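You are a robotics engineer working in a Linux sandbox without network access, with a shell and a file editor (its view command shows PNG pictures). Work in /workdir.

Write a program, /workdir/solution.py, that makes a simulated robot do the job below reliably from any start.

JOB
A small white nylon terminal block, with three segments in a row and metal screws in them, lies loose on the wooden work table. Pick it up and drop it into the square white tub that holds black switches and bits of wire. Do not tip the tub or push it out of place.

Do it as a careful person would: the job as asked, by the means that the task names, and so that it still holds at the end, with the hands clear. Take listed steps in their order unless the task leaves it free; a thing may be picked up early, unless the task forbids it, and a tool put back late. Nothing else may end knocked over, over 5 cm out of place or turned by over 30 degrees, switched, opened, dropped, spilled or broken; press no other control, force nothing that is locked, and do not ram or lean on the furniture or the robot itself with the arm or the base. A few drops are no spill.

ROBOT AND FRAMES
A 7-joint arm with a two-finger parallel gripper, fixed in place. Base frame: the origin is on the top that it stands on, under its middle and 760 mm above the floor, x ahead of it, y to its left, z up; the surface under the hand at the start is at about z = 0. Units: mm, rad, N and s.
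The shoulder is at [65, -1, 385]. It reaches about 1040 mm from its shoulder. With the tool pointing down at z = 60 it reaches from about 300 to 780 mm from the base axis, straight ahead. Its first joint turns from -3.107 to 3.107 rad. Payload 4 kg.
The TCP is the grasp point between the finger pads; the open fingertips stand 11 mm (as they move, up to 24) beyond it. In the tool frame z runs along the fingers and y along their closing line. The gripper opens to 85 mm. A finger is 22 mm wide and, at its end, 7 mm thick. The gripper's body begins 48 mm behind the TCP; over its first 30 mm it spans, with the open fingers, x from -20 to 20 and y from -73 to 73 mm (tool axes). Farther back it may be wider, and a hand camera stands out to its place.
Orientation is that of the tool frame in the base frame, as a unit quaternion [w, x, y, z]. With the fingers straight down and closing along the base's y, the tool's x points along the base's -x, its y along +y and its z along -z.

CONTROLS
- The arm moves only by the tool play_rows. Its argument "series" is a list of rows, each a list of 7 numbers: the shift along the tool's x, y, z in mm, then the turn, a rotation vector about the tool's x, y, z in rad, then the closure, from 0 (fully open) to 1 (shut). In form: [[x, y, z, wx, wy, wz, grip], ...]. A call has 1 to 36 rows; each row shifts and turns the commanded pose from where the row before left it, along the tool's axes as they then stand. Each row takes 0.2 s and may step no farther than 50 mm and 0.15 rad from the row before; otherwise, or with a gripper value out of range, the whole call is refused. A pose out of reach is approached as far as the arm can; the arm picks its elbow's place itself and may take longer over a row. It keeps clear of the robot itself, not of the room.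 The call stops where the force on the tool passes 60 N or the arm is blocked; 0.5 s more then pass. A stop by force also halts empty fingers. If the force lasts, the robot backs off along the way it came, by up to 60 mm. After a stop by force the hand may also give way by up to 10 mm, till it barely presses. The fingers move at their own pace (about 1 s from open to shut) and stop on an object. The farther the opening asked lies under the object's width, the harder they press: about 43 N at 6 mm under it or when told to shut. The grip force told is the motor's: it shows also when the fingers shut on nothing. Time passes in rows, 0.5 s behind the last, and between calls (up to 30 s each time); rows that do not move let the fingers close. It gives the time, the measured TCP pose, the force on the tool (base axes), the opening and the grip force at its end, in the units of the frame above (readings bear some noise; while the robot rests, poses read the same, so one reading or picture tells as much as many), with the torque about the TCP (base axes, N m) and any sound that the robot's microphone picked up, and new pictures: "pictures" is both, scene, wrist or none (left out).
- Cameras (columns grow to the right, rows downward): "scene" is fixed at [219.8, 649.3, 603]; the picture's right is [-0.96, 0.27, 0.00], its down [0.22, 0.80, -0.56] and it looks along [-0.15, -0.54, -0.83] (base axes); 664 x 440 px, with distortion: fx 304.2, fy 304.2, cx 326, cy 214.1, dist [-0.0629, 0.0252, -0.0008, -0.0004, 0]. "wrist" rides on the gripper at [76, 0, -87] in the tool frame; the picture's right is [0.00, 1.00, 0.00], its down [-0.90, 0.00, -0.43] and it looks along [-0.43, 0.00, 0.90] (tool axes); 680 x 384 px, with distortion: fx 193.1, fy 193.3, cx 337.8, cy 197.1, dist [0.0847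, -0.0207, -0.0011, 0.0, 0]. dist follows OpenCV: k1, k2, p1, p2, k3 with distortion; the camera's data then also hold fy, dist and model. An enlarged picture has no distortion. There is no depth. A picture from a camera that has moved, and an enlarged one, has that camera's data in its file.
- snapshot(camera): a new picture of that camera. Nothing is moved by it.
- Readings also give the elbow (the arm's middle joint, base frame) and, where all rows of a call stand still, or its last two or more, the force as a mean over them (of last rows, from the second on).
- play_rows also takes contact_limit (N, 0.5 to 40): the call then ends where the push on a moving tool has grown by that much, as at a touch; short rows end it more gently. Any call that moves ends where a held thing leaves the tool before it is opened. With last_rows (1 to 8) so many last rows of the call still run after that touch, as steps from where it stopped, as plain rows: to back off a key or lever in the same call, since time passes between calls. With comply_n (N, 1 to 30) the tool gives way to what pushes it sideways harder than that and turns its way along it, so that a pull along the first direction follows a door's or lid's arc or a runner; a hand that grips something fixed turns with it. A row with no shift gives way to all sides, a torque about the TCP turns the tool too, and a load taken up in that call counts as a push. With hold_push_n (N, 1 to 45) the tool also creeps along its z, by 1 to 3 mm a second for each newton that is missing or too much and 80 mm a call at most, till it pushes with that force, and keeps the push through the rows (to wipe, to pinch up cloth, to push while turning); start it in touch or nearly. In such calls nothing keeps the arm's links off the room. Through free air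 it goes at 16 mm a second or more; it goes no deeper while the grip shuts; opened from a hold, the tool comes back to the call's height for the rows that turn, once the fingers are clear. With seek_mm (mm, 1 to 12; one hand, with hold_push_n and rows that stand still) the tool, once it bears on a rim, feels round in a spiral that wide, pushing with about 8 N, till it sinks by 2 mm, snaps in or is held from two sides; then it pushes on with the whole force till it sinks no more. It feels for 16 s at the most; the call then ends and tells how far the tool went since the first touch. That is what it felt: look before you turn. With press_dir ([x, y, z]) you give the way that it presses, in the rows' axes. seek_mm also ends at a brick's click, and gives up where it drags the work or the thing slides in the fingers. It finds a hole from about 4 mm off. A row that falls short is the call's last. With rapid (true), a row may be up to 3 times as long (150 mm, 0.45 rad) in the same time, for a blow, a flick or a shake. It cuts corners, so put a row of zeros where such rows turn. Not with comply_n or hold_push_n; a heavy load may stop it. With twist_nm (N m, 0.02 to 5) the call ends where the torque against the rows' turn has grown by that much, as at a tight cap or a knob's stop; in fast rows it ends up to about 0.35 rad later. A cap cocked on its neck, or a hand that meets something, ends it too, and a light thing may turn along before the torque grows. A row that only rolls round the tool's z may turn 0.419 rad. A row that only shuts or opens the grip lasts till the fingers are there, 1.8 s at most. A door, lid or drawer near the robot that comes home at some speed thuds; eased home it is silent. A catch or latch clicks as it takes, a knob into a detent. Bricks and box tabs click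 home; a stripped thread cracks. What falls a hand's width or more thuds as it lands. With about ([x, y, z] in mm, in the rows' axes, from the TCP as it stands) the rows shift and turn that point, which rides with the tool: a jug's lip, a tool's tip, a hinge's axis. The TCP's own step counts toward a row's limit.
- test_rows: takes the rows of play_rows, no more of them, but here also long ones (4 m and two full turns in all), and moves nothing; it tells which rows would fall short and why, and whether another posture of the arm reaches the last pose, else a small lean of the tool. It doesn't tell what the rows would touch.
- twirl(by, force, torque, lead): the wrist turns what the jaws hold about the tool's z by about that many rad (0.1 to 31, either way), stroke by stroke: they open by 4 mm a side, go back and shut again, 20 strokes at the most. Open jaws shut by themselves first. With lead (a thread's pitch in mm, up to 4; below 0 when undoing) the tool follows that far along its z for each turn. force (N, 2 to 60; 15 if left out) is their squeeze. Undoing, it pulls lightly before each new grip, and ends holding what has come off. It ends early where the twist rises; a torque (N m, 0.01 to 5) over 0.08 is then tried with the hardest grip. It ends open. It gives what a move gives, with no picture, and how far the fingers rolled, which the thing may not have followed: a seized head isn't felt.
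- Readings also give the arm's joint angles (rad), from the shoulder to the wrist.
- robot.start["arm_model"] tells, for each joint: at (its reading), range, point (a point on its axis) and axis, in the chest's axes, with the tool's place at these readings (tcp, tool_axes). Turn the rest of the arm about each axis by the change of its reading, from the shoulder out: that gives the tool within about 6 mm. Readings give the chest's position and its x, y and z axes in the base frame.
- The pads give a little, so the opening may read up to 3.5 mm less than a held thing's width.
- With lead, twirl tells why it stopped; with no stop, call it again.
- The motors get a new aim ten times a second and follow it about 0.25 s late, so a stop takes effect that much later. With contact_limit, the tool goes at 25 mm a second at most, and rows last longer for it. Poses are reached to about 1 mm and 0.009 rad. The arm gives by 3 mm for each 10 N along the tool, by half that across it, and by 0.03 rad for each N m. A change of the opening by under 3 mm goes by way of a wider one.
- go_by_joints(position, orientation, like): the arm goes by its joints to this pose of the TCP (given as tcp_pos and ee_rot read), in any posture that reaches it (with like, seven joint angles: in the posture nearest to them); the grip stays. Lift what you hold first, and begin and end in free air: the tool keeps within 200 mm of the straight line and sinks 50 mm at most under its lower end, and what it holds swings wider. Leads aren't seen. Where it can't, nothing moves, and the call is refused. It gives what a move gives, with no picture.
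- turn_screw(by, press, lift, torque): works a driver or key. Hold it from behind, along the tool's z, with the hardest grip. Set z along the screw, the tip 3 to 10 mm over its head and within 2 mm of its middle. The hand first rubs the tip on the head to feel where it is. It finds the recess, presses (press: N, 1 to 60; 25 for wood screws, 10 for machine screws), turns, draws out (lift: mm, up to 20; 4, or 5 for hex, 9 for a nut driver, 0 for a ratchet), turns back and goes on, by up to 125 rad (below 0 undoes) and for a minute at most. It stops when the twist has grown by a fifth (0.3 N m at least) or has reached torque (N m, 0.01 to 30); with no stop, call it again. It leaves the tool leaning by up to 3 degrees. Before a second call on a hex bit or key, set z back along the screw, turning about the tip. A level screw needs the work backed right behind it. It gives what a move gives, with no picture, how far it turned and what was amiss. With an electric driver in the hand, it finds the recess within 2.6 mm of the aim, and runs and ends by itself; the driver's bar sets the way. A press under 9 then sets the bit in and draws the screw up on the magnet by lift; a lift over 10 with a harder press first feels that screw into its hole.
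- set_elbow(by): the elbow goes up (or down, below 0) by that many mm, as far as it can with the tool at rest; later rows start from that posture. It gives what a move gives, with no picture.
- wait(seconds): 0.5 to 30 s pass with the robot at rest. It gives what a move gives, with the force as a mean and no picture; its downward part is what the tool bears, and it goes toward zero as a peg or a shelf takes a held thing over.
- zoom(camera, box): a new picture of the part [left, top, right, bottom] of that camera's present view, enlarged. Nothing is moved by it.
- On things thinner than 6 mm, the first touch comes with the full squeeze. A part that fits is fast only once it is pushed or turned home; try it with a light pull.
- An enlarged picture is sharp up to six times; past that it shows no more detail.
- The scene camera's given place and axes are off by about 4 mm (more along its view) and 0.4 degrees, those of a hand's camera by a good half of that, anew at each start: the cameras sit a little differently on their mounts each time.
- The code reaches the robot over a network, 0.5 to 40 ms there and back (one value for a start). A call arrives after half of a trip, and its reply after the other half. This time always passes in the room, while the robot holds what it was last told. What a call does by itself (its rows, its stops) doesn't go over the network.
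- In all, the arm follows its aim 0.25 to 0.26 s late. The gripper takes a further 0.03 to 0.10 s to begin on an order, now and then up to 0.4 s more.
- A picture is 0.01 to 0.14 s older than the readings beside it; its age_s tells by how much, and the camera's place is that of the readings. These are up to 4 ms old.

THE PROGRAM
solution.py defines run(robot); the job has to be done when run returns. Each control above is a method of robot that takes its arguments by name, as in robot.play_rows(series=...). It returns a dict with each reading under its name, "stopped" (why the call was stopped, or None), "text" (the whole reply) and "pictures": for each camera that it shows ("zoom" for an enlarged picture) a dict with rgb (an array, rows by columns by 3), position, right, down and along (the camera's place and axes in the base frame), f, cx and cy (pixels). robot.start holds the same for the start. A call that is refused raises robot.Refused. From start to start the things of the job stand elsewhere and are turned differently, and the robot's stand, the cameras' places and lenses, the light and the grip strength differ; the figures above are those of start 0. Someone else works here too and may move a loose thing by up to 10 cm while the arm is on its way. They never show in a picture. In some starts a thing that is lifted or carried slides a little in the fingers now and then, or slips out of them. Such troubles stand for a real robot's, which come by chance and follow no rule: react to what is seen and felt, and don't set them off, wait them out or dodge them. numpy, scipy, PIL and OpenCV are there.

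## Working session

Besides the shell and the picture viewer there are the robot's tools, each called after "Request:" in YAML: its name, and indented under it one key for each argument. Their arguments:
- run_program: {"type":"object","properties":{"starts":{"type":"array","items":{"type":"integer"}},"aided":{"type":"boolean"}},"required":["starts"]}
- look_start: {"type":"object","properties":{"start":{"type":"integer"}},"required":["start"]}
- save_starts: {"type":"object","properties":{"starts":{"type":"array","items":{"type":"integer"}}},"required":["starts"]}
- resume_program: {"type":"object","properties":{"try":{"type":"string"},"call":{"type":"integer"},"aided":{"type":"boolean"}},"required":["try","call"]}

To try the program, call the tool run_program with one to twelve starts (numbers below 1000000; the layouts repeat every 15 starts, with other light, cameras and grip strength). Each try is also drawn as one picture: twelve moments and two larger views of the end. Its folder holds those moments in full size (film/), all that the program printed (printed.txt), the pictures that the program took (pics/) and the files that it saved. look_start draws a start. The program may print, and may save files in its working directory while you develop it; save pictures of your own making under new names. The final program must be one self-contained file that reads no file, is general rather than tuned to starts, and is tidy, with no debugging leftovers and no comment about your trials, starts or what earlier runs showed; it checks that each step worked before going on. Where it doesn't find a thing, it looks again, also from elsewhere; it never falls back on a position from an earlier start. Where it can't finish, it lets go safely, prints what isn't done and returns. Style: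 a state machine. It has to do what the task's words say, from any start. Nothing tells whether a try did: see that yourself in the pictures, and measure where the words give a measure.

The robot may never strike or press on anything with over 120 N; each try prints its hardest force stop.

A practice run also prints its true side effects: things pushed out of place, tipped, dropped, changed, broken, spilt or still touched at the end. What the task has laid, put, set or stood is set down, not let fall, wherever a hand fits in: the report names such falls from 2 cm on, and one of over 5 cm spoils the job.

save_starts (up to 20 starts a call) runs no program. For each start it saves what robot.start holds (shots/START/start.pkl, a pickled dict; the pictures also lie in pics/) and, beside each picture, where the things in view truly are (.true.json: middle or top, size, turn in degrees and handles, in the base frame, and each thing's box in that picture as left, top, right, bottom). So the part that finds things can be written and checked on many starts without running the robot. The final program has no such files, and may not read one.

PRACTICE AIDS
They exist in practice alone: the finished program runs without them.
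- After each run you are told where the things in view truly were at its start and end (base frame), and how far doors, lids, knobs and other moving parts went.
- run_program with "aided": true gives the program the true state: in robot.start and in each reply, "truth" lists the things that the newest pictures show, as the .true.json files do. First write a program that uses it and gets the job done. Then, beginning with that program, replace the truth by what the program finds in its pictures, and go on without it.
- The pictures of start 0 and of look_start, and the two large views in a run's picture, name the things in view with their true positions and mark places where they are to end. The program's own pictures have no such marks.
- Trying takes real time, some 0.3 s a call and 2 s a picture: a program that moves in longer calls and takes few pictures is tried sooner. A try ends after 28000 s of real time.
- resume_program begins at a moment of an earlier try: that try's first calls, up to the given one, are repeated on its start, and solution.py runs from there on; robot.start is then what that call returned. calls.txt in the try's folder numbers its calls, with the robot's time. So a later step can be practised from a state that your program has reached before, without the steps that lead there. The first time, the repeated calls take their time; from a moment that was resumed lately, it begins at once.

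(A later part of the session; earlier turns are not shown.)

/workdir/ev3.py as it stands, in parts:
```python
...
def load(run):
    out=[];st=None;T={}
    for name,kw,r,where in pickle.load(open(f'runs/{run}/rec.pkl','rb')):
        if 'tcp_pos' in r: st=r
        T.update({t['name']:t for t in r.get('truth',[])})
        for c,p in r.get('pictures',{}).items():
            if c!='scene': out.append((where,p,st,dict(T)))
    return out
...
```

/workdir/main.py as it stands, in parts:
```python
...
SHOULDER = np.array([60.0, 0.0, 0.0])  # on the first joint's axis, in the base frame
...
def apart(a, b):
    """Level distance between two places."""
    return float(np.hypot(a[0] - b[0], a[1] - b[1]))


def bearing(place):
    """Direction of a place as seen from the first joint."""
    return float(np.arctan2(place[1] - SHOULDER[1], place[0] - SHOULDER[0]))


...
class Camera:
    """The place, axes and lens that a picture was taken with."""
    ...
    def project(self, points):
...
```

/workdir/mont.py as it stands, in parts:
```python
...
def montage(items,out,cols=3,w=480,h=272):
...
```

View /workdir/pics/a.png

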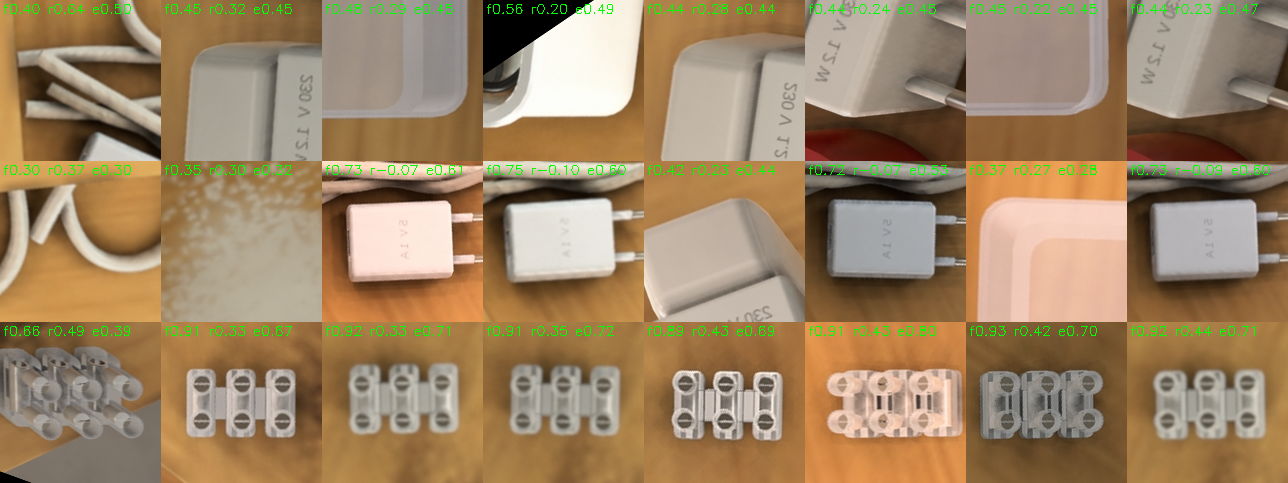

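```bash
cd /workdir; ls; wc -l main.py; cat main.py | sed -n 1,420p
```

```text
R.pkl
aided.py
ev1.py
ev2.py
ev3.py
ev4.py
main.py
mont.py
pics
rec.py
runs
shots
solution.py
start0
vis.py
861 main.py
"""Pick up the three-way terminal block and drop it into the white parts tub.

Everything is found with the wrist camera.  The block and the tub are located by
matching their outlines, the block's neighbours by stereo from three viewpoints.
Lengths are in mm, angles in rad, and places are in the base frame unless noted.
"""
import itertools
from collections import Counter
from dataclasses import dataclass

import cv2
import numpy as np
from scipy import ndimage
from scipy.spatial import KDTree
from scipy.spatial.transform import Rotation

UP = np.array([0.0, 0.0, 1.0])

# The things of the job.
BLOCK_LENGTH, BLOCK_WIDTH, BLOCK_HEIGHT, BLOCK_PITCH = 27.0, 17.0, 15.0, 9.9
TUB_RIM, TUB_FOOT, TUB_HEIGHT, TUB_FILL = 48.5, 41.0, 67.0, 18.0  # half sides, heights

# The hand, in the tool frame.  Its outline is given by height above the fingertips.
FULL_GAP = 85.0
SHOULDER = np.array([60.0, 0.0, 0.0])  # on the first joint's axis, in the base frame
CAMERA = np.array([76.0, 0.0, -87.0])
HAND_LEVELS = [0, 6, 36, 40, 47, 60, 80, 95]
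HAND_HALF_WIDTH = [11, 11, 11, 14, 14, 14, 17, 20]  # along x
HAND_THICKNESS = [8, 13.5, 13.5, 16, 31, 37, 46, 52]  # along y, from a pad's face outward

# Heights of the TCP.
SURVEY_Z, INSPECT_Z, SAFE_Z, CARRY_Z, RELEASE_Z = 280.0, 200.0, 170.0, 115.0, 54.0

TUB_FIT = 0.45  # least outline fit of the tub, seen from above
BLOCK_AREA = 130.0  # least white area in mm2 that shows the block among the tub's contents
MAX_BEARING = 2.0  # to either side; the camera post stands behind that
MAX_VISITS = 12  # to any one state


# ---------------------------------------------------------------- geometry

def wrap(angle, period=2 * np.pi):
    return (angle + period / 2) % period - period / 2


def ramp(value, zero, one):
    return np.clip((value - zero) / (one - zero), 0, 1)


def turned(yaw):
    c, s = np.cos(yaw), np.sin(yaw)
    return np.array([[c, -s, 0], [s, c, 0], [0, 0, 1]])


def at_height(place, z):
    return np.array([place[0], place[1], z], float)


def apart(a, b):
    """Level distance between two places."""
    return float(np.hypot(a[0] - b[0], a[1] - b[1]))


def bearing(place):
    """Direction of a place as seen from the first joint."""
    return float(np.arctan2(place[1] - SHOULDER[1], place[0] - SHOULDER[0]))


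def around_shoulder(direction, radius, z):
    return at_height(SHOULDER + radius * turned(direction)[:, 0], z)


def corners(xs, ys, zs):
    return np.array(list(itertools.product(xs, ys, zs)), float)


def tool_axes(yaw, lean=0.0):
    """Fingers down, looking along yaw; a positive lean tips the hand away from its camera."""
    return turned(yaw) @ Rotation.from_euler("y", np.pi + lean).as_matrix()


def tip_reach(gap):
    """How far the fingertips stand beyond the TCP at this opening."""
    return float(np.interp(gap, [0, 17, 42, 65, FULL_GAP], [24, 24, 22.5, 18, 11]))


def level_grid(centre, half, step, yaw=0.0):
    """A square of points around centre; columns run along yaw."""
    count = int(round(half / step))
    ticks = np.arange(-count, count + 1) * step
    x, y = np.meshgrid(ticks, ticks)
    return np.dstack([x, y, np.zeros_like(x)]) @ turned(yaw).T + centre


def fill_hull(canvas, pixels):
    hull = cv2.convexHull(np.round(np.clip(pixels, -1e4, 1e4) * 16).astype(np.int32))
    cv2.fillConvexPoly(canvas, hull, 1, shift=4)


def grown(mask, radius):
    size = 2 * max(1, int(round(radius))) + 1
    return cv2.dilate(mask, cv2.getStructuringElement(cv2.MORPH_ELLIPSE, (size, size)))


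# ---------------------------------------------------------------- pictures

class Camera:
    """The place, axes and lens that a picture was taken with."""

    def __init__(self, picture):
        self.eye = np.array(picture["position"], float)
        self.axes = np.array([picture["right"], picture["down"], picture["along"]], float)
        self.focal = np.array([picture["f"], picture.get("fy", picture["f"])], float)
        self.centre = np.array([picture["cx"], picture["cy"]], float)
        self.dist = np.array(picture.get("dist", np.zeros(5)), float)
        self.size = np.array(np.shape(picture["rgb"])[1::-1])

    def project(self, points):
        local = (np.asarray(points, float) - self.eye) @ self.axes.T
        depth = np.maximum(local[..., 2], 1e-3)
        x, y = local[..., 0] / depth, local[..., 1] / depth
        k1, k2, p1, p2, k3 = self.dist
        r2 = np.minimum(x * x + y * y, 4.0)
        gain = 1 + r2 * (k1 + r2 * (k2 + r2 * k3))
        bent = [x * gain + 2 * p1 * x * y + p2 * (r2 + 2 * x * x),
                y * gain + p1 * (r2 + 2 * y * y) + 2 * p2 * x * y]
        return np.stack(bent, -1) * self.focal + self.centre


class View(Camera):
    """A wrist picture with maps of what is clear of the hand, white, lit and wooden in it."""

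    def __init__(self, picture, tcp, axes, gap, holding=False):
        super().__init__(picture)
        self.rgb = np.asarray(picture["rgb"], np.float32)
        self.clear = 1 - self._hand_mask(tcp, axes, gap, holding)
        self.grey = self.rgb.mean(2)
        self.white, self.lit, self.wood = self._materials()

    def _hand_mask(self, tcp, axes, gap, holding):
        tip, inner = tip_reach(gap), (0.0 if holding else gap / 2 - 2)
        ahead = 22 if holding else 14
        parts = [corners([-25, 25], [-45, 45], [-42, -80])]
        for side in (-1, 1):
            parts.append(corners([-14, ahead], [side * inner, side * (gap / 2 + 17)], [tip + 3, -30]))
            parts.append(np.vstack([
                corners([-20, 20], [side * inner, side * (gap / 2 + 34)], [tip - 36]),
                corners([-20, 20], [side * 5, side * 78], [-80])]))
        mask = np.zeros(self.rgb.shape[:2], np.float32)
        for part in parts:
            fill_hull(mask, self.project(tcp + part @ axes.T))
        return mask

    def _materials(self):
        """Colour and brightness are judged against the wood, so the lighting drops out."""
        smooth = cv2.GaussianBlur(self.rgb, (0, 0), 0.6)
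        value = smooth.max(2)
        colour = (value - smooth.min(2)) / (value + 4)
        wood = (smooth[..., 0] > smooth[..., 1]) & (smooth[..., 1] > smooth[..., 2])
        wood &= (colour > 0.38) & (value > 45) & (self.clear > 0)
        if wood.mean() > 0.02:
            wood_colour, wood_value = np.median(colour[wood]), np.median(value[wood])
        else:
            wood_colour, wood_value = 0.6, np.percentile(value, 90)
        lit = ramp(value / wood_value, 0.35, 0.6)
        white = lit * ramp(colour / wood_colour, 0.75, 0.45)
        return [layer.astype(np.float32) for layer in (white, lit, wood)]

    def sample(self, layer, grid):
        pixels = np.clip(self.project(grid), -1e4, 1e4).astype(np.float32)
        return cv2.remap(layer, pixels[..., 0], pixels[..., 1], cv2.INTER_LINEAR)

    def outline(self, parts, centre, yaw, half, step):
        """Convex parts standing at centre, as this camera sees them on level_grid(centre)."""
        count = int(round(half / step))
        canvas = np.zeros((2 * count + 1, 2 * count + 1), np.float32)
        for part in parts:
            rays = centre + part @ turned(yaw).T - self.eye
            hits = self.eye + rays * (centre[2] - self.eye[2]) / rays[:, 2:]
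            fill_hull(canvas, (hits - centre)[:, :2] / step + count)
        return canvas


@dataclass
class Sighting:
    place: np.ndarray
    yaw: float
    fit: float  # how well the outline fits, up to 1
    shape: int = 0
    rhythm: float = 0.0  # how plainly equal segments repeat, up to about 1.5


def best_match(view, guess, reach, half, step, poses, pattern, least_seen):
    """Slide pattern(yaw, shape), a list of (weight, layer, region), over the view near guess."""
    grid = level_grid(guess, half + reach, step)
    seen = view.sample(view.clear, grid)
    layers = {"white": view.sample(view.white, grid) * seen, "lit": view.sample(view.lit, grid) * seen}
    best = Sighting(np.array(guess, float), 0.0, -1.0)
    if seen.mean() < 0.05:
        return best
    for yaw, shape in poses:
        fit = 0.0
        for weight, layer, region in pattern(yaw, shape):
            area = cv2.matchTemplate(seen, region, cv2.TM_CCORR)
            mean = cv2.matchTemplate(layers[layer], region, cv2.TM_CCORR) / np.maximum(area, 1)
            fit = fit + weight * np.where(area > least_seen * region.sum() + 1, mean, weight < 0)
        row, column = np.unravel_index(np.argmax(fit), fit.shape)
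        if fit[row, column] > best.fit:
            margin = (len(grid) - len(fit)) // 2
            best = Sighting(grid[row + margin, column + margin], yaw, float(fit[row, column]), shape)
    return best


# ---------------------------------------------------------------- the tub

def match_tub(view, guess, reach, step, yaws, least_seen):
    """The best place near guess for white walls around dark contents."""
    guess, half = at_height(guess, TUB_HEIGHT), 100.0

    def square(half_side, z):
        ends = half_side * np.array([[1, 0.86], [0.86, 1]])
        return np.array([[*(end * signs), z - TUB_HEIGHT] for end in ends
                         for signs in itertools.product((-1, 1), repeat=2)])

    def pattern(yaw, _):
        def drawn(*parts):
            return view.outline([np.vstack(parts)], guess, yaw, half, step)
        body = drawn(square(TUB_RIM, TUB_HEIGHT), square(TUB_FOOT, 0))
        contents = drawn(square(TUB_RIM - 6, TUB_HEIGHT)) * drawn(square(TUB_FOOT - 3, TUB_FILL))
        rim = body - drawn(square(TUB_RIM - 6, TUB_HEIGHT))
        around = grown(body, 7 / step) - body
        return [(0.6, "white", rim), (0.4, "white", body - contents),
                (-0.6, "white", around), (-0.6, "lit", contents)]

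    return best_match(view, guess, reach, half, step, [(y, 0) for y in yaws], pattern, least_seen)


def locate_tub(view, guess, reach=40.0, least_seen=0.7):
    rough = match_tub(view, guess, reach, 2.5, np.radians(np.arange(0, 90, 6)), least_seen)
    yaws = rough.yaw + np.radians(np.arange(-4, 5, 2))
    return match_tub(view, rough.place, 5.0, 1.0, yaws, least_seen)


def tub_candidates(view):
    """Likely tubs anywhere in the view, the best first."""
    tile, found = 110.0, []
    yaws = np.radians(np.arange(0, 90, 10))
    for guess in level_grid(at_height(view.eye, TUB_HEIGHT), 4 * tile, tile).reshape(-1, 3):
        if view.sample(view.white * view.clear, level_grid(guess, tile, 5.0)).mean() > 0.03:
            found.append(match_tub(view, guess, 0.6 * tile, 4.0, yaws, 0.6))
    return sorted(found, key=lambda sighting: -sighting.fit)


def white_in_tub(view, tub):
    """Area in mm2 of the largest solid white patch among the tub's contents."""
    step = 0.5
    grid = level_grid(at_height(tub.place, TUB_FILL + 7), TUB_FOOT - 5, step, tub.yaw)
    solid = cv2.GaussianBlur(view.sample(view.white, grid), (0, 0), 2 / step) > 0.55
    labels, count = ndimage.label(solid)
    return float(np.bincount(labels.ravel())[1:].max()) * step ** 2 if count else 0.0


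# ---------------------------------------------------------------- the block

def block_shapes():
    """The block as convex parts about its middle: upright, on its side, on its head, on end."""
    foot, half = -BLOCK_HEIGHT / 2, BLOCK_WIDTH / 2
    parts = [corners([-BLOCK_PITCH, BLOCK_PITCH], [-4, 4], [foot, foot + 4])]
    for x in (-BLOCK_PITCH, 0, BLOCK_PITCH):
        parts.append(corners([x - 3.6, x + 3.6], [-half, half], [foot, foot + 7]))
        parts += [corners([x - 2.5, x + 2.5], [y - 2.5, y + 2.5], [0, -foot]) for y in (-4.8, 4.8)]
    rolls = Rotation.from_euler("xy", [[0, 0], [90, 0], [180, 0], [0, 90]], degrees=True)
    return [[part @ roll.T for part in parts] for roll in rolls.as_matrix()]


BLOCK_SHAPES = block_shapes()
UPRIGHT, ON_SIDE, ON_HEAD, ON_END = range(4)
LYING = (UPRIGHT, ON_SIDE, ON_HEAD)


def block_candidates(view):
    """Places of small white spots on the table, the plainest first."""
    step = 1.5
    grid = level_grid(at_height(view.eye, BLOCK_HEIGHT / 2), 420.0, step)
    seen, white = view.sample(view.clear, grid), view.sample(view.white, grid)
    radius = np.linalg.norm(level_grid(np.zeros(3), 27.0, step), axis=2)

    def mean(layer, region):
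        return cv2.filter2D(layer, -1, (region / region.sum()).astype(np.float32))

    ring = (radius > 19) & (radius < 26)
    spot = mean(white * seen, radius < 9) - mean(np.maximum(white, 1 - seen), ring)
    peaks = (spot == ndimage.maximum_filter(spot, 17)) & (spot > 0.25)
    rank = spot + 0.5 * mean(view.sample(view.wood, grid), ring)
    return list(grid[peaks][np.argsort(-rank[peaks])])


def match_block(view, guess, reach, step, poses):
    half = 27.0

    def pattern(yaw, shape):
        body = view.outline(BLOCK_SHAPES[shape], guess, yaw, half, step)
        return [(1.0, "white", body), (-1.0, "white", grown(body, 3 / step) - body)]

    return best_match(view, guess, reach, half, step, poses, pattern, 0.5)


def segment_rhythm(view, block):
    """How much better the block matches itself one segment along than half a segment along."""
    step, best = 0.25, -1.0
    for yaw in block.yaw + np.radians([-4, 0, 4]):
        grey = view.sample(view.grey, level_grid(block.place + 4 * UP, 20.0, step, yaw))
        detail = cv2.GaussianBlur(grey, (0, 0), 0.5 / step) - cv2.GaussianBlur(grey, (0, 0), 2 / step)
        across, along = int(13.5 / step), int(7 / step)
        strip = detail[across:-across, along:-along]

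        def likeness(shift):
            count = int(round(shift / step))
            a, b = strip[:, count:], strip[:, :-count]
            a, b = a - a.mean(), b - b.mean()
            return float((a * b).mean() / (a.std() * b.std() + 1.0))

        whole = max(likeness(BLOCK_PITCH + slack) for slack in (-0.5, 0, 0.5))
        best = max(best, whole - likeness(BLOCK_PITCH / 2))
    return best


def locate_block(view, guess, reach=12.0, shapes=(UPRIGHT, ON_SIDE, ON_HEAD)):
    """The block's best pose near guess, at the height of guess."""
    poses = [(yaw, shape) for shape in shapes
             for yaw in np.radians(np.arange(0, 360 if shape in (ON_SIDE, ON_END) else 180, 10))]
    rough = match_block(view, guess, reach, 0.8, poses)
    poses = [(rough.yaw + turn, rough.shape) for turn in np.radians(np.arange(-8, 9, 2))]
    block = match_block(view, rough.place, 2.4, 0.4, poses)
    block.rhythm = segment_rhythm(view, block)
    return block


def is_block(sighting):
    return sighting.fit > 0.55 and sighting.rhythm > 0.25


def block_is_there(view, block):
    now = match_block(view, block.place, 12.0, 0.8, [(block.yaw, block.shape)])
    return now.fit > 0.4 and apart(now.place, block.place) < 4.5


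# ---------------------------------------------------------------- room for the hand

def stereo_points(views, centre, half=125.0, step=0.8):
    """Edge points around centre, from views taken at one height.

    Returns the points and where the first view shows them on the table's plane.
    """
    grid = level_grid(at_height(centre, 0), half, step)
    eye, size = views[0].eye, grid.shape[:2]

    def window(layer):
        return cv2.blur(layer, (7, 7))

    details, seen = [], []
    for view in views:
        colour = np.log(view.sample(view.rgb, grid) + 25)
        details.append(cv2.GaussianBlur(colour, (0, 0), 0.8) - cv2.GaussianBlur(colour, (0, 0), 2.5))
        seen.append(1 - grown(1 - view.sample(view.clear, grid), 7))
    strength = window(np.abs(details[0]).sum(2))

    # A point at height h shifts between the views by baseline * h / (camera height - h).
    parallaxes = np.arange(-0.8, 0.8, 0.0125)
    costs = np.zeros((len(parallaxes), *size), np.float32)
    for cost, parallax in zip(costs, parallaxes):
        for view, detail, valid in zip(views[1:], details[1:], seen[1:]):
            shift = np.c_[np.eye(2), (view.eye - eye)[:2] * parallax / step]
            other, valid = (cv2.warpAffine(layer, shift, size) for layer in (detail, valid))
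            mismatch = window(np.abs(details[0] - other).sum(2))
            mismatch /= strength + window(np.abs(other).sum(2)) + 0.01
            cost += np.where(valid > 0.99, mismatch, 0.6) / (len(views) - 1)
    best = np.clip(costs.argmin(0), 1, len(parallaxes) - 2)
    before, least, after = (np.take_along_axis(costs, best[None] + k, 0)[0] for k in (-1, 0, 1))
    between = 0.5 * (before - after) / np.maximum(np.maximum(before, after) - least, 1e-6)
    parallax = np.interp(best + between, np.arange(len(parallaxes)), parallaxes)
    rivals = np.abs(np.arange(len(parallaxes))[:, None, None] - best) > 4
    sure = (seen[0] > 0.99) & (least < 0.42) & (least < 0.85 * np.where(rivals, costs, 1).min(0))
    points = eye + (grid - eye) / (1 + parallax)[..., None]
    table = sure & (np.abs(points[..., 2]) < 7)
    if table.sum() > 500:
        points[..., 2] -= np.median(points[table, 2])

    slope = np.hypot(*np.gradient(details[0], axis=(0, 1))).sum(2)
    sure &= (slope > 0.03) & (slope > 0.75 * ndimage.maximum_filter(slope, 5))
    points, flat = points[sure], grid[sure]
    backed = KDTree(points).query_ball_point(points, 4.0, return_length=True) >= 7
    return points[backed], flat[backed]


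def neighbours(views, block):
    """The height of the block's top, and points on whatever else stands on the table near it."""
    points, flat = stereo_points(views, block.place)
    eye = views[0].eye
    level = eye + (flat - eye) * (block.place[2] - eye[2]) / -eye[2]
    local = np.abs((level - block.place) @ turned(block.yaw))[:, :2]
    length = BLOCK_HEIGHT if block.shape == ON_END else BLOCK_LENGTH
    beyond = (local - [length / 2, BLOCK_WIDTH / 2]).max(1)
    own = points[beyond < 0, 2]
    top = float(np.percentile(own, 70)) if len(own) >= 10 else None
    others = points[(beyond > 5) & (points[:, 2] > 2.5)]
    others[:, 2] = np.maximum(others[:, 2], 8)  # a cable is higher than its outline
    _, thinned = np.unique(np.round(others / 2.5), axis=0, return_index=True)
    return top, others[thinned]


@dataclass
class Grasp:
    tcp: np.ndarray
    yaw: float
    lean: float
    gap: float  # opening on the way down
    width: float  # of the block between the pads
    cost: float
```

```bash
cd /workdir; cat main.py | sed -n 420,1000p; cat rec.py
```

```text
    def backed_off(self, distance):
        return self.tcp - distance * tool_axes(self.yaw, self.lean)[:, 2]


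def hand_clearance(local, gap):
    """Distance of points from the hand; local holds tool x, tool y and height above the tips."""
    x, y, height = local.T
    level = height + 4
    beside = np.maximum(np.abs(x) - np.interp(level, HAND_LEVELS, HAND_HALF_WIDTH), 0)
    outward = np.maximum(np.abs(y) - gap / 2 - np.interp(level, HAND_LEVELS, HAND_THICKNESS), 0)
    fingers = np.linalg.norm([beside, outward, np.maximum(-height, 0)], axis=0)
    body = np.linalg.norm(np.maximum([x - 100, -60 - x, np.abs(y) - 45, 98 - height], 0), axis=0)
    return np.minimum(fingers, body)


def plan_grasps(block, floor, obstacles):
    """Ways to take the block, the best first: clear of its neighbours, square and upright."""
    obstacles = np.vstack([obstacles, obstacles[obstacles[:, 2] > 25][::2] * [1, 1, 0.6]])
    length = BLOCK_HEIGHT if block.shape == ON_END else BLOCK_LENGTH
    grasps = []
    for quarter, skew, lean, offset, play in itertools.product(
            range(4), (0, -10, 10), (0, -12, 12, 20, 27), (0, -2.5, 2.5, -5, 5), (8.0, 4.5)):
        width, span = (length, BLOCK_WIDTH) if quarter % 2 else (BLOCK_WIDTH, length)
        cost = 0.5 * (quarter % 2) + 0.05 * abs(skew) + 0.002 * lean ** 2 + 0.2 * (8 - play)
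        cost += (0.03 + 0.002 * abs(lean)) * offset ** 2
        skew, lean = np.radians([skew, lean])
        yaw = block.yaw + quarter * np.pi / 2 + skew
        axes = tool_axes(yaw, lean)
        gap = width + span * abs(np.sin(skew)) + 2 * play
        tips = at_height(block.place + offset * turned(yaw)[:, 0],
                         floor + 2.5 + HAND_HALF_WIDTH[0] * abs(np.sin(lean)))
        local = (obstacles - tips) @ axes * [1, 1, -1]
        cost += np.sum(ramp(hand_clearance(local, gap), 10, 0) ** 3)
        x, y, height = local.T
        if np.sum((np.abs(y) < 10) & (x > 0) & (x < 0.6 * height + 10)) > 3:
            cost += 1.5  # the camera would not see the block
        grasps.append(Grasp(tips - tip_reach(width) * axes[:, 2], yaw, lean, gap, width, cost))
    return sorted(grasps, key=lambda grasp: grasp.cost)


# ---------------------------------------------------------------- the arm

class Slipped(Exception):
    """The held block left the fingers."""


class Blocked(Exception):
    """A move through what should be free air did not arrive."""


class Arm:
    """Moves and pictures in base coordinates."""

    ROLL_LIMIT = 2.75  # of the last joint; it is near 0 where the camera looks toward the base

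    def __init__(self, robot):
        self.robot = robot
        self.reading = robot.start
        self.closure = 1 - min(self.gap, FULL_GAP) / FULL_GAP
        self.holding = False
        self.lens = Camera(robot.start["pictures"]["wrist"])  # kept in the tool frame
        self.lens.eye = (self.lens.eye - self.tcp) @ self.axes
        self.lens.axes = self.lens.axes @ self.axes
        self.camera_error = None  # of the camera's place, in the tool frame, once measured

    @property
    def tcp(self):
        return np.array(self.reading["tcp_pos"], float)

    @property
    def axes(self):
        return Rotation.from_quat(np.roll(self.reading["ee_rot"], -1)).as_matrix()

    @property
    def gap(self):
        return float(self.reading["finger_gap"])

    @property
    def yaw(self):
        return float(np.arctan2(-self.axes[0, 1], self.axes[1, 1]))

    @property
    def lean(self):
        return float(-np.arcsin(self.axes[:, 2] @ turned(self.yaw)[:, 0]))

    def roll(self, place, yaw):
        """About where the last joint would stand with the tool at place, turned on to yaw."""
        joint = self.reading["joint angles"][6]
        now = joint + wrap(self.yaw - bearing(self.tcp) + np.pi - joint)
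        return now + yaw - self.yaw - bearing(place) + bearing(self.tcp)

    def easy_yaw(self, place, limit=ROLL_LIMIT - 0.15):
        """The yaw nearest to the present one that keeps the last joint within limit."""
        roll = self.roll(place, self.yaw)
        return self.yaw + np.clip(roll, -limit, limit) - roll

    def unwound(self, place, yaw):
        """The same direction as yaw, counted so that the last joint can turn to it."""
        roll = self.roll(place, yaw)
        return yaw + wrap(roll) - roll

    def _rows(self, place, yaw, lean, stride, twist=0.13):
        """Rows that swing around the first joint, setting off and arriving gently."""
        start = np.array([bearing(self.tcp), apart(self.tcp, SHOULDER), self.tcp[2], self.yaw, self.lean])
        change = np.array([bearing(place), apart(place, SHOULDER), place[2], yaw, lean]) - start
        length = np.linalg.norm(change[:3] * [max(start[1], start[1] + change[1]), 1, 1])
        ticks = np.arange(int(max(length / stride, np.linalg.norm(change[3:]) / twist)) + 4) + 1
        pace = np.minimum(np.minimum(ticks, ticks[::-1]), 3)
        rows, tcp, axes = [], self.tcp, self.axes
        for done in pace.cumsum() / pace.sum():
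            pose = start + done * change
            next_tcp, next_axes = around_shoulder(*pose[:3]), tool_axes(*pose[3:])
            spin = Rotation.from_matrix(axes.T @ next_axes).as_rotvec()
            rows.append([*((next_tcp - tcp) @ axes).tolist(), *spin.tolist(), self.closure])
            tcp, axes = next_tcp, next_axes
        return rows

    def _still(self):
        return [0.0] * 6 + [self.closure]

    def _play(self, rows, **options):
        for first in range(0, len(rows), 36):
            self.reading = self.robot.play_rows(series=rows[first:first + 36], **options)
            if self.holding and (self.gap < 3 or "left the tool" in str(self.reading["stopped"])):
                self.holding = False
                raise Slipped
            if self.reading["stopped"]:
                return

    def can_reach(self, place, yaw, lean):
        rows = self._rows(place, yaw, lean, stride=100.0, twist=0.4)
        return "fall short" not in self.robot.test_rows(series=rows)["text"]

    def move(self, place, yaw=None, lean=0.0, stride=35.0):
        """Go through free air and come to rest."""
        yaw = self.easy_yaw(place) if yaw is None else yaw
        self._play(self._rows(place, yaw, lean, stride) + [self._still()] * 2)
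        if np.linalg.norm(self.tcp - place) > 12:
            raise Blocked

    def feel(self, place, limit):
        """Go slowly until a light touch; returns how far short of place the tool stopped."""
        self._play(self._rows(place, self.yaw, self.lean, 5.0) + [self._still()], contact_limit=limit)
        return float(np.linalg.norm(self.tcp - place))

    def back_off(self, distance):
        self.move(self.tcp - distance * self.axes[:, 2], self.yaw, self.lean, stride=15.0)

    def rise(self, z):
        if self.tcp[2] < z - 5:
            self.move(at_height(self.tcp, z), self.yaw)

    def set_gap(self, gap):
        self.closure = float(np.clip(1 - gap / FULL_GAP, 0, 1))
        self._play([self._still()] * 2)

    def _view(self, picture):
        view = View(picture, self.tcp, self.axes, self.gap, self.holding)
        if self.camera_error is not None:
            view.eye -= self.axes @ self.camera_error
        return view

    def look(self):
        picture = self.robot.snapshot(camera="wrist")["pictures"]["wrist"]
        return self._view(picture)

    def look_closely(self, place, half):
        """An enlarged view that covers half mm around place."""
        pixels = self.lens.project((level_grid(place, half, half) - self.tcp) @ self.axes)
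        low = np.clip(pixels.min((0, 1)), 0, self.lens.size - 40)
        high = np.clip(pixels.max((0, 1)), low + 40, self.lens.size)
        box = [int(edge) for edge in (*low, *high)]
        return self._view(self.robot.zoom(camera="wrist", box=box)["pictures"]["zoom"])

    def camera_over(self, place, z, yaw=None, shift=(0, 0)):
        """Bring the TCP to height z with place in the middle of the camera's free field."""
        yaw = self.easy_yaw(place) if yaw is None else yaw
        ahead = CAMERA[0] - 0.14 * (z - CAMERA[2] - place[2])
        target = place + turned(yaw) @ [ahead + shift[0], shift[1], 0]
        self.rise(min(z, SAFE_Z))
        self.move(around_shoulder(bearing(target), np.clip(apart(target, SHOULDER), 300, 680), z), yaw)


# ---------------------------------------------------------------- the job

def within_reach(place):
    return 200 < apart(place, SHOULDER) < 820 and abs(bearing(place)) < MAX_BEARING


class Job:
    """Each state is a method that does one step, checks it and returns the next state."""

    def __init__(self, robot):
        self.arm = Arm(robot)
        self.refusal = robot.Refused
        self.first_bearing = bearing(self.arm.tcp)
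        self.tub = self.block = self.grasp = None
        self.obstacles = self.floor = None
        self.last_seen = None  # where the block last was
        self.failed_grasps = []
        self.may_be_in_tub = False
        self.trouble = "too many tries failed"

    def run(self):
        state, visits = self.find_tub, Counter()
        while state:
            visits[state] += 1
            if visits[state] > MAX_VISITS:
                state = self.give_up
            try:
                print(f"{self.arm.reading['time']:6.1f} s  {state.__name__}")
                state = state()
            except Slipped:
                state = self.recover
            except (Blocked, self.refusal):
                state = self.get_clear

    # -- finding

    def survey(self, places, z):
        """Views from over each of these places in turn."""
        for place in places:
            if abs(bearing(place)) < MAX_BEARING:
                self.arm.camera_over(place, z)
                yield self.arm.look()

    def tub_from_above(self, guess):
        self.arm.camera_over(at_height(guess, TUB_HEIGHT), SURVEY_Z)
        view = self.arm.look_closely(at_height(guess, TUB_HEIGHT), 95.0)
        tub = locate_tub(view, guess)
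        return (tub if tub.fit > TUB_FIT else None), view

    def find_tub(self):
        places = [] if self.tub is None else [self.tub.place]
        places += [around_shoulder(self.first_bearing + turn, radius, 0) for radius, turn in (
            (400, 0), (420, -0.5), (420, 0.5), (600, 0.3), (600, -0.3), (450, -1.0), (450, 1.0))]
        for view in itertools.chain([self.arm.look()], self.survey(places, SURVEY_Z)):
            for guess in [c for c in tub_candidates(view) if within_reach(c.place)][:2]:
                tub, _ = self.tub_from_above(guess.place) if guess.fit > 0.3 else (None, None)
                if tub:
                    self.tub = tub
                    if self.arm.holding:
                        return self.carry
                    return self.verify if self.may_be_in_tub else self.find_block
        self.trouble = "the tub was not found"
        return self.give_up

    def spot_block(self, view, count, shapes):
        """The best of the view's white spots that proves to be the block when enlarged."""
        guesses = [guess for guess in block_candidates(view)
                   if within_reach(guess) and apart(guess, self.tub.place) > TUB_FOOT]
        for guess in guesses[:count]:
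            block = locate_block(self.arm.look_closely(guess, 42.0), guess, shapes=shapes)
            if is_block(block):
                return block
        return None

    def find_block(self):
        centre = self.tub.place if self.last_seen is None else self.last_seen
        outward = bearing(centre)
        for z, radius, count in ((SURVEY_Z, 200, 3), (INSPECT_Z, 110, 6), (SURVEY_Z, 330, 6)):
            ring = [centre + radius * turned(outward + turn)[:, 0] for turn in (0, 1.1, 2.2, -2.2, -1.1)]
            for view in self.survey([centre] + ring, z):
                self.block = self.spot_block(view, count, LYING)
                if self.block:
                    self.last_seen = self.block.place
                    return self.inspect
        self.trouble = "the block was not found"
        return self.give_up

    def sight_block(self, yaw, half):
        """The block from straight above, with the hand at this yaw."""
        self.arm.camera_over(self.block.place, INSPECT_Z, yaw)
        view = self.arm.look_closely(self.block.place, half)
        return locate_block(view, self.block.place, shapes=LYING), view

    def calibrate(self):
        """Measure the camera's mounting error from two sightings a quarter turn apart."""
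        arm = self.arm
        yaw = arm.easy_yaw(self.block.place, limit=2.2)
        turn = -np.copysign(np.pi / 2, arm.roll(self.block.place, yaw))
        first, axes = self.sight_block(yaw, 45.0)[0], arm.axes
        second, _ = self.sight_block(arm.unwound(self.block.place, yaw + turn), 45.0)
        if min(first.fit, second.fit) < 0.5 or apart(first.place, second.place) > 14:
            return self.find_block
        error = np.linalg.solve((axes - arm.axes)[:2, :2], (first.place - second.place)[:2])
        arm.camera_error = np.append(error, 0.0)
        return self.inspect

    def inspect(self):
        """Measure the block's pose and what stands around it."""
        arm = self.arm
        if arm.camera_error is None:
            return self.calibrate
        yaw = arm.easy_yaw(self.block.place, limit=1.2)
        block, _ = self.sight_block(yaw, 45.0)
        if not is_block(block):
            return self.find_block
        views = [arm.look_closely(block.place, 115.0)]
        side = np.sign((SHOULDER - block.place) @ arm.axes[:, 1])
        for along in (-32, 32):
            arm.camera_over(block.place, INSPECT_Z, arm.unwound(block.place, yaw), (along, 45 * side))
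            views.append(arm.look_closely(block.place, 115.0))
        top, self.obstacles = neighbours(views, block)
        self.block, self.last_seen, self.floor = block, block.place, 0.0
        print("block", block, "top", top, len(self.obstacles), arm.camera_error)
        return self.approach

    # -- taking

    def choose_grasp(self):
        arm = self.arm
        grasps = plan_grasps(self.block, self.floor, self.obstacles)
        for grasp in grasps:
            grasp.yaw = arm.unwound(grasp.tcp, grasp.yaw)
            grasp.cost += 0.1 * abs(grasp.yaw - arm.yaw)
            grasp.cost += 30 * max(abs(arm.roll(grasp.tcp, grasp.yaw)) - arm.ROLL_LIMIT, 0)
            grasp.cost += 4 * sum(apart(grasp.tcp, old.tcp) < 12 and abs(wrap(grasp.yaw - old.yaw)) < 0.4
                                  for old in self.failed_grasps)
        for _ in range(25):
            best = min(grasps, key=lambda grasp: grasp.cost)
            if arm.can_reach(best.tcp, best.yaw, best.lean):
                return best
            for grasp in grasps:
                if grasp.lean == best.lean and abs(grasp.yaw - best.yaw) < 0.4:
                    grasp.cost += 1000
        return None

    def approach(self):
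        """Bring the open fingers down around the block, watching that it stays put."""
        arm = self.arm
        self.grasp = grasp = self.choose_grasp()
        print(grasp)
        if grasp is None:
            self.trouble = "the block is out of reach"
            return self.give_up
        arm.set_gap(grasp.gap)
        arm.move(grasp.backed_off(140), grasp.yaw, grasp.lean)
        arm.move(grasp.backed_off(80), arm.unwound(grasp.tcp, grasp.yaw), grasp.lean)
        if block_is_there(arm.look_closely(self.block.place, 45.0), self.block):
            short = arm.feel(grasp.tcp, limit=4.0)
            if short < 4 and block_is_there(arm.look_closely(self.block.place, 45.0), self.block):
                return self.pick
        return self.retreat

    def pick(self):
        arm = self.arm
        arm.set_gap(0.0)
        if not self.grasp.width - 5.5 < arm.gap < self.grasp.width + 4:
            return self.retreat
        arm.holding = True
        arm.back_off(75)
        arm.rise(CARRY_Z)
        return self.carry

    def retreat(self):
        """Leave a grasp that did not come off, to look afresh."""
        self.failed_grasps.append(self.grasp)
        self.arm.set_gap(self.grasp.gap)
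        self.arm.move(self.grasp.backed_off(120), self.arm.yaw, self.grasp.lean, stride=15.0)
        return self.find_block

    # -- delivering

    def carry(self):
        """Bring the block over the tub and make sure that the tub is still beneath it."""
        arm = self.arm
        arm.move(at_height(self.tub.place, max(arm.tcp[2], CARRY_Z)), stride=25.0)
        if arm.tcp[2] > CARRY_Z + 10:
            arm.move(at_height(self.tub.place, CARRY_Z), stride=25.0)
        tub = locate_tub(arm.look(), self.tub.place, least_seen=0.25)
        print(tub)
        if tub.fit < TUB_FIT or apart(tub.place, self.tub.place) > 9:
            return self.find_tub
        self.tub.place = (self.tub.place + tub.place) / 2
        return self.release

    def release(self):
        """Lower the block to just over the tub's contents and let go."""
        arm = self.arm
        short = arm.feel(at_height(self.tub.place, RELEASE_Z), limit=3.0)
        view = arm.look()
        tub = match_tub(view, self.tub.place, 5.0, 2.5, [self.tub.yaw], 0.1)
        print(short, tub)
        if short > 20:
            arm.rise(CARRY_Z)
            return self.find_tub
        if short > 3:
            arm.back_off(3)
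        arm.holding, self.may_be_in_tub, self.last_seen = False, True, self.tub.place
        arm.set_gap(arm.gap + 12)
        arm.back_off(CARRY_Z - arm.tcp[2])
        return self.verify

    def verify(self):
        tub, view = self.tub_from_above(self.tub.place)
        if tub is None:
            return self.find_tub
        self.tub, self.may_be_in_tub = tub, False
        print(tub, white_in_tub(view, tub))
        if white_in_tub(view, tub) < BLOCK_AREA:
            return self.find_block
        print("Done: the block lies in the tub.")
        return None

    # -- troubles

    def recover(self):
        """The block slipped out: it lies somewhere below, perhaps in the tub."""
        arm = self.arm
        self.last_seen = arm.tcp
        self.may_be_in_tub = apart(arm.tcp, self.tub.place) < 3 * TUB_RIM
        arm.back_off(max(CARRY_Z - arm.tcp[2], 1))
        arm.set_gap(BLOCK_LENGTH + 10)
        return self.verify if self.may_be_in_tub else self.find_block

    def get_clear(self):
        """A move fell short: go up and begin again from what can be seen."""
        self.arm.rise(INSPECT_Z)
        return self.find_tub

    def give_up(self):
        arm = self.arm
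        try:
            if arm.holding:
                grasp = self.grasp
                arm.rise(CARRY_Z)
                arm.move(grasp.backed_off(100), arm.unwound(grasp.tcp, grasp.yaw), grasp.lean)
                arm.feel(grasp.tcp, limit=4.0)
                arm.holding = False
                arm.set_gap(grasp.gap)
                arm.back_off(80)
            arm.rise(SAFE_Z)
        except (Slipped, Blocked, self.refusal):
            print("The hand could not be withdrawn as planned.")
        print(f"Not done: the block is not known to be in the tub, because {self.trouble}.")
        return None


def run(robot):
    Job(robot).run()


class Recorder:
    def __init__(s, robot):
        s._r = robot; s.start = robot.start; s.Refused = robot.Refused; s.log = [('start', {}, robot.start, '')]
    def __getattr__(s, name):
        import inspect
        def call(**kw):
            where = '<'.join(f.function for f in inspect.stack(0)[1:6])
            r = getattr(s._r, name)(**kw); s.log.append((name, kw, r, where)); return r
        return call

_run = run
def run(robot):
    import pickle, builtins
    rec = Recorder(robot); lines = []
    globals()['print'] = lambda *a: lines.append(' '.join(map(str, a)))
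    try: _run(rec)
    finally:
        pickle.dump(rec.log, open('rec.pkl', 'wb')); open('log.txt', 'w').write('\n'.join(lines) + '\n')
        builtins.print(lines[-1])
```

```bash
cd /workdir; ls shots shots/1 shots/1/pics runs; cat ev1.py | head -40; cat mont.py; python3 - <<'E'
import pickle,json,glob,numpy as np
import main as M
for s in sorted(map(int,[p.split('/')[-1] for p in glob.glob('shots/*')])):
    st=pickle.load(open(f'shots/{s}/start.pkl','rb'))
    tr={}
    for f in glob.glob(f'shots/{s}/pics/*.true.json'):
        d=json.load(open(f))
        d=d if isinstance(d,list) else d.get('things',d)
        for t in d: tr[t['name']]=t
    if s==0: print(list(tr), list(tr.values())[0])
E
```

```text
runs:
002_start0
003_start1
003_start10
003_start11
003_start13
003_start14
003_start2
003_start3
003_start4
003_start5
003_start6
003_start7
003_start8
004_start8
005_start1
005_start14
005_start7
006_start17
006_start18
006_start25
006_start26
006_start28
006_start30

shots:
0
1
10
11
12
13
14
15
16
17
18
19
2
3
4
5
6
7
8
9

shots/1:
pics
start.pkl

shots/1/pics:
000_scene.json
000_scene.png
000_scene.true.json
000_wrist.json
000_wrist.png
000_wrist.true.json
import pickle,glob,json,time,sys
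from main import *
B='three-way nylon terminal strip';U='white parts tub'
def mk(pic,st,hold=False):
    w,x,y,z=st['ee_rot']
    return View(pic,np.array(st['tcp_pos']),Rotation.from_quat([x,y,z,w]).as_matrix(),st['finger_gap'],hold)
def logs():
    for f in sorted(glob.glob('runs/00[34]*/log.pkl')):
        seen=set()
        for tag,r,st,T in pickle.load(open(f,'rb')):
            if tag in seen and '003' in f: continue
            seen.add(tag)
            yield f.split('/')[1],tag,list(r['pictures'].values())[0],st,T
if __name__=='__main__':
  rows={}
  for name,tag,pic,st,T in logs():
    if tag in('survey_b','b150z','b80z','tumble250z','tumble130z'):
        v=mk(pic,st); c=np.array(T[B]['centre']); t=time.time()
        s=locate_block(v,at_height(c+[4,-3,0],7.5))
        rows.setdefault(name,[]).append(f"{np.round(s.place-c,1)[:2]} {np.degrees(wrap(s.yaw-np.radians(T[B]['yaw']),np.pi)):.0f}d f{s.fit:.2f} r{s.rhythm:.2f} s{s.shape}")
  for k,v in rows.items(): print(k,' | '.join(v))
  print(time.time()-t)
  rows={}
  for name,tag,pic,st,T in logs():
    if tag in('tub','tubz','over','in','end'):
        v=mk(pic,st,tag in('over','in')); c=np.array(T[U]['centre']); t=time.time()
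        s=locate_tub(v,c+[14,-13,0],least_seen=.25 if tag in('over','in') else .7)
        rows.setdefault(name,[]).append(f"{tag} {np.round(s.place-c)[:2]} {np.degrees(wrap(s.yaw-np.radians(T[U]['yaw']),np.pi/2)):.0f}d f{s.fit:.2f}")
  for k,v in rows.items(): print(k,' | '.join(v))
  print(time.time()-t)
import pickle,cv2,numpy as np,sys
def montage(items,out,cols=3,w=480,h=272):
    ims=[]
    for name,rgb in items:
        s=min(w/rgb.shape[1],h/rgb.shape[0]); a=cv2.resize(np.ascontiguousarray(rgb[:,:,::-1]),None,fx=s,fy=s,interpolation=cv2.INTER_AREA)[:h,:w]
        im=np.zeros((h,w,3),np.uint8); im[:a.shape[0],:a.shape[1]]=a
        cv2.putText(im,name,(3,13),0,.45,(0,255,0),1); ims.append(im)
    while len(ims)%cols: ims.append(ims[0]*0)
    cv2.imwrite(out,np.vstack([np.hstack(ims[k:k+cols]) for k in range(0,len(ims),cols)]))
['three-way nylon terminal strip', 'white parts tub', 'black three-way adapter', 'black flat plug', 'thin black wire', 'lever switch', 'push switch', 'white three-way adapter', 'black extension lead', 'rocker switch', 'clear lamp flex', 'neon indicator lamp', 'translucent connector housing', 'braided sleeving', 'grey cord sleeve', 'thick white cable'] {'name': 'three-way nylon terminal strip', 'centre': [267.0, 595.0, 8.0], 'size': [27.0, 17.0, 15.0], 'yaw': 69.0, 'tilt': 0, 'foot_top_z': [0.0, 15.0], 'box': [291, 378, 303, 397]}
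```

```bash
cd /workdir; cat > ev5.py <<'E'
import pickle,json,glob,numpy as np
from ev1 import *
from mont import montage
def starts():
    for s in sorted(map(int,[p.split('/')[-1] for p in glob.glob('shots/*')])):
        st=pickle.load(open(f'shots/{s}/start.pkl','rb'))
        tr={}
        for f in glob.glob(f'shots/{s}/pics/*.true.json'):
            d=json.load(open(f))
            d=d if isinstance(d,list) else d.get('things',d)
            for t in d: tr[t['name']]=t
        yield s,st,tr
if __name__=='__main__':
  ims=[]
  for s,st,tr in starts():
    h=st['tcp_pos']; u=tr.get(U,{}).get('centre'); b=tr.get(B,{}).get('centre')
    sc=st['pictures']['scene']
    print(s,'hand',np.round(h),'b %.2f r %.0f'%(bearing(h),apart(h,SHOULDER)),'| tub',u, u and 'db %.2f r %.0f'%(bearing(u)-bearing(h),apart(u,SHOULDER)),'| blk',b and 'db %.2f r %.0f'%(bearing(b)-bearing(h),apart(b,SHOULDER)),'| cam',np.round(sc['position']), 'j7 %.2f'%st['joint angles'][6])
    im=np.array(sc['rgb']).copy()
    if u: cv2.circle(im,tuple(int(x) for x in Camera(sc).project(u)),30,(255,0,0),1)
    ims.append((str(s),im))
  montage(ims,'pics/a.png',4,440,292)
E
python3 ev5.py
```

```text
0 hand [110. 465. 367.] b 1.46 r 468 | tub [209.0, 357.0, 34.0] db -0.29 r 387 | blk db -0.23 r 630 | cam [220. 649. 603.] j7 1.64
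1 hand [486. 243. 347.] b 0.52 r 491 | tub [209.0, 357.0, 34.0] db 0.66 r 387 | blk db 0.63 r 637 | cam [221. 650. 603.] j7 2.41
2 hand [349. 335. 279.] b 0.86 r 442 | tub [174.0, 392.0, 34.0] db 0.43 r 408 | blk db 0.18 r 612 | cam [220. 500. 603.] j7 2.21
3 hand [ 40. 444. 384.] b 1.62 r 445 | tub [174.0, 392.0, 34.0] db -0.33 r 408 | blk db -0.39 r 644 | cam [ 400. -499.  604.] j7 1.51
4 hand [160. 431. 332.] b 1.34 r 443 | tub [174.0, 392.0, 34.0] db -0.06 r 408 | blk db -0.30 r 597 | cam [ 400. -499.  604.] j7 1.75
5 hand [236. 490. 291.] b 1.23 r 520 | tub [174.0, 392.0, 34.0] db 0.06 r 408 | blk db 0.01 r 596 | cam [ 50. 650. 603.] j7 1.91
6 hand [-107.  447.  353.] b 1.93 r 477 | tub [174.0, 392.0, 34.0] db -0.64 r 408 | blk db -0.92 r 631 | cam [220. 650. 763.] j7 1.02
7 hand [422. 166. 347.] b 0.43 r 399 | tub [400.0, 154.0, 34.0] db -0.01 r 373 | blk db -0.14 r 594 | cam [220. 500. 763.] j7 2.42
8 hand [462. 285. 344.] b 0.62 r 493 | tub [209.0, 357.0, 34.0] db 0.56 r 387 | blk db 0.71 r 494 | cam [221. 500. 603.] j7 2.38
9 hand [297. 297. 351.] b 0.90 r 380 | tub [174.0, 392.0, 34.0] db 0.39 r 408 | blk db 0.16 r 606 | cam [ 51. 500. 603.] j7 2.22
10 hand [-19. 469. 286.] b 1.74 r 475 | tub [174.0, 392.0, 34.0] db -0.45 r 408 | blk db -0.74 r 604 | cam [220. 650. 763.] j7 1.33
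11 hand [552. -52. 367.] b -0.10 r 495 | tub [400.0, 154.0, 34.0] db 0.53 r 373 | blk db 0.57 r 602 | cam [221. 500. 763.] j7 -2.70
12 hand [ 84. 452. 334.] b 1.52 r 453 | tub [174.0, 392.0, 34.0] db -0.23 r 408 | blk db -0.44 r 634 | cam [ 399. -499.  764.] j7 1.59
13 hand [490. 239. 348.] b 0.51 r 492 | tub [174.0, 392.0, 34.0] db 0.78 r 408 | blk db 0.81 r 625 | cam [221. 650. 603.] j7 2.42
14 hand [511. -31. 319.] b -0.07 r 452 | tub [400.0, 154.0, 34.0] db 0.49 r 373 | blk db 0.29 r 683 | cam [  51. -499.  603.] j7 2.52
15 hand [-128.  442.  309.] b 1.97 r 480 | tub [209.0, 357.0, 34.0] db -0.80 r 387 | blk db -0.74 r 630 | cam [ 50. 649. 603.] j7 0.94
16 hand [ 99. 449. 358.] b 1.48 r 451 | tub [209.0, 357.0, 34.0] db -0.31 r 387 | blk db -0.34 r 637 | cam [400. 649. 603.] j7 1.62
17 hand [219. 357. 302.] b 1.15 r 391 | tub [174.0, 392.0, 34.0] db 0.14 r 408 | blk db -0.12 r 612 | cam [ 50. 649. 603.] j7 1.94
18 hand [-92. 451. 303.] b 1.90 r 476 | tub [174.0, 392.0, 34.0] db -0.61 r 408 | blk db -0.67 r 644 | cam [220. 500. 603.] j7 1.10
19 hand [-114.  446.  334.] b 1.94 r 478 | tub [174.0, 392.0, 34.0] db -0.65 r 408 | blk db -0.90 r 597 | cam [218. 647. 599.] j7 1.02
```

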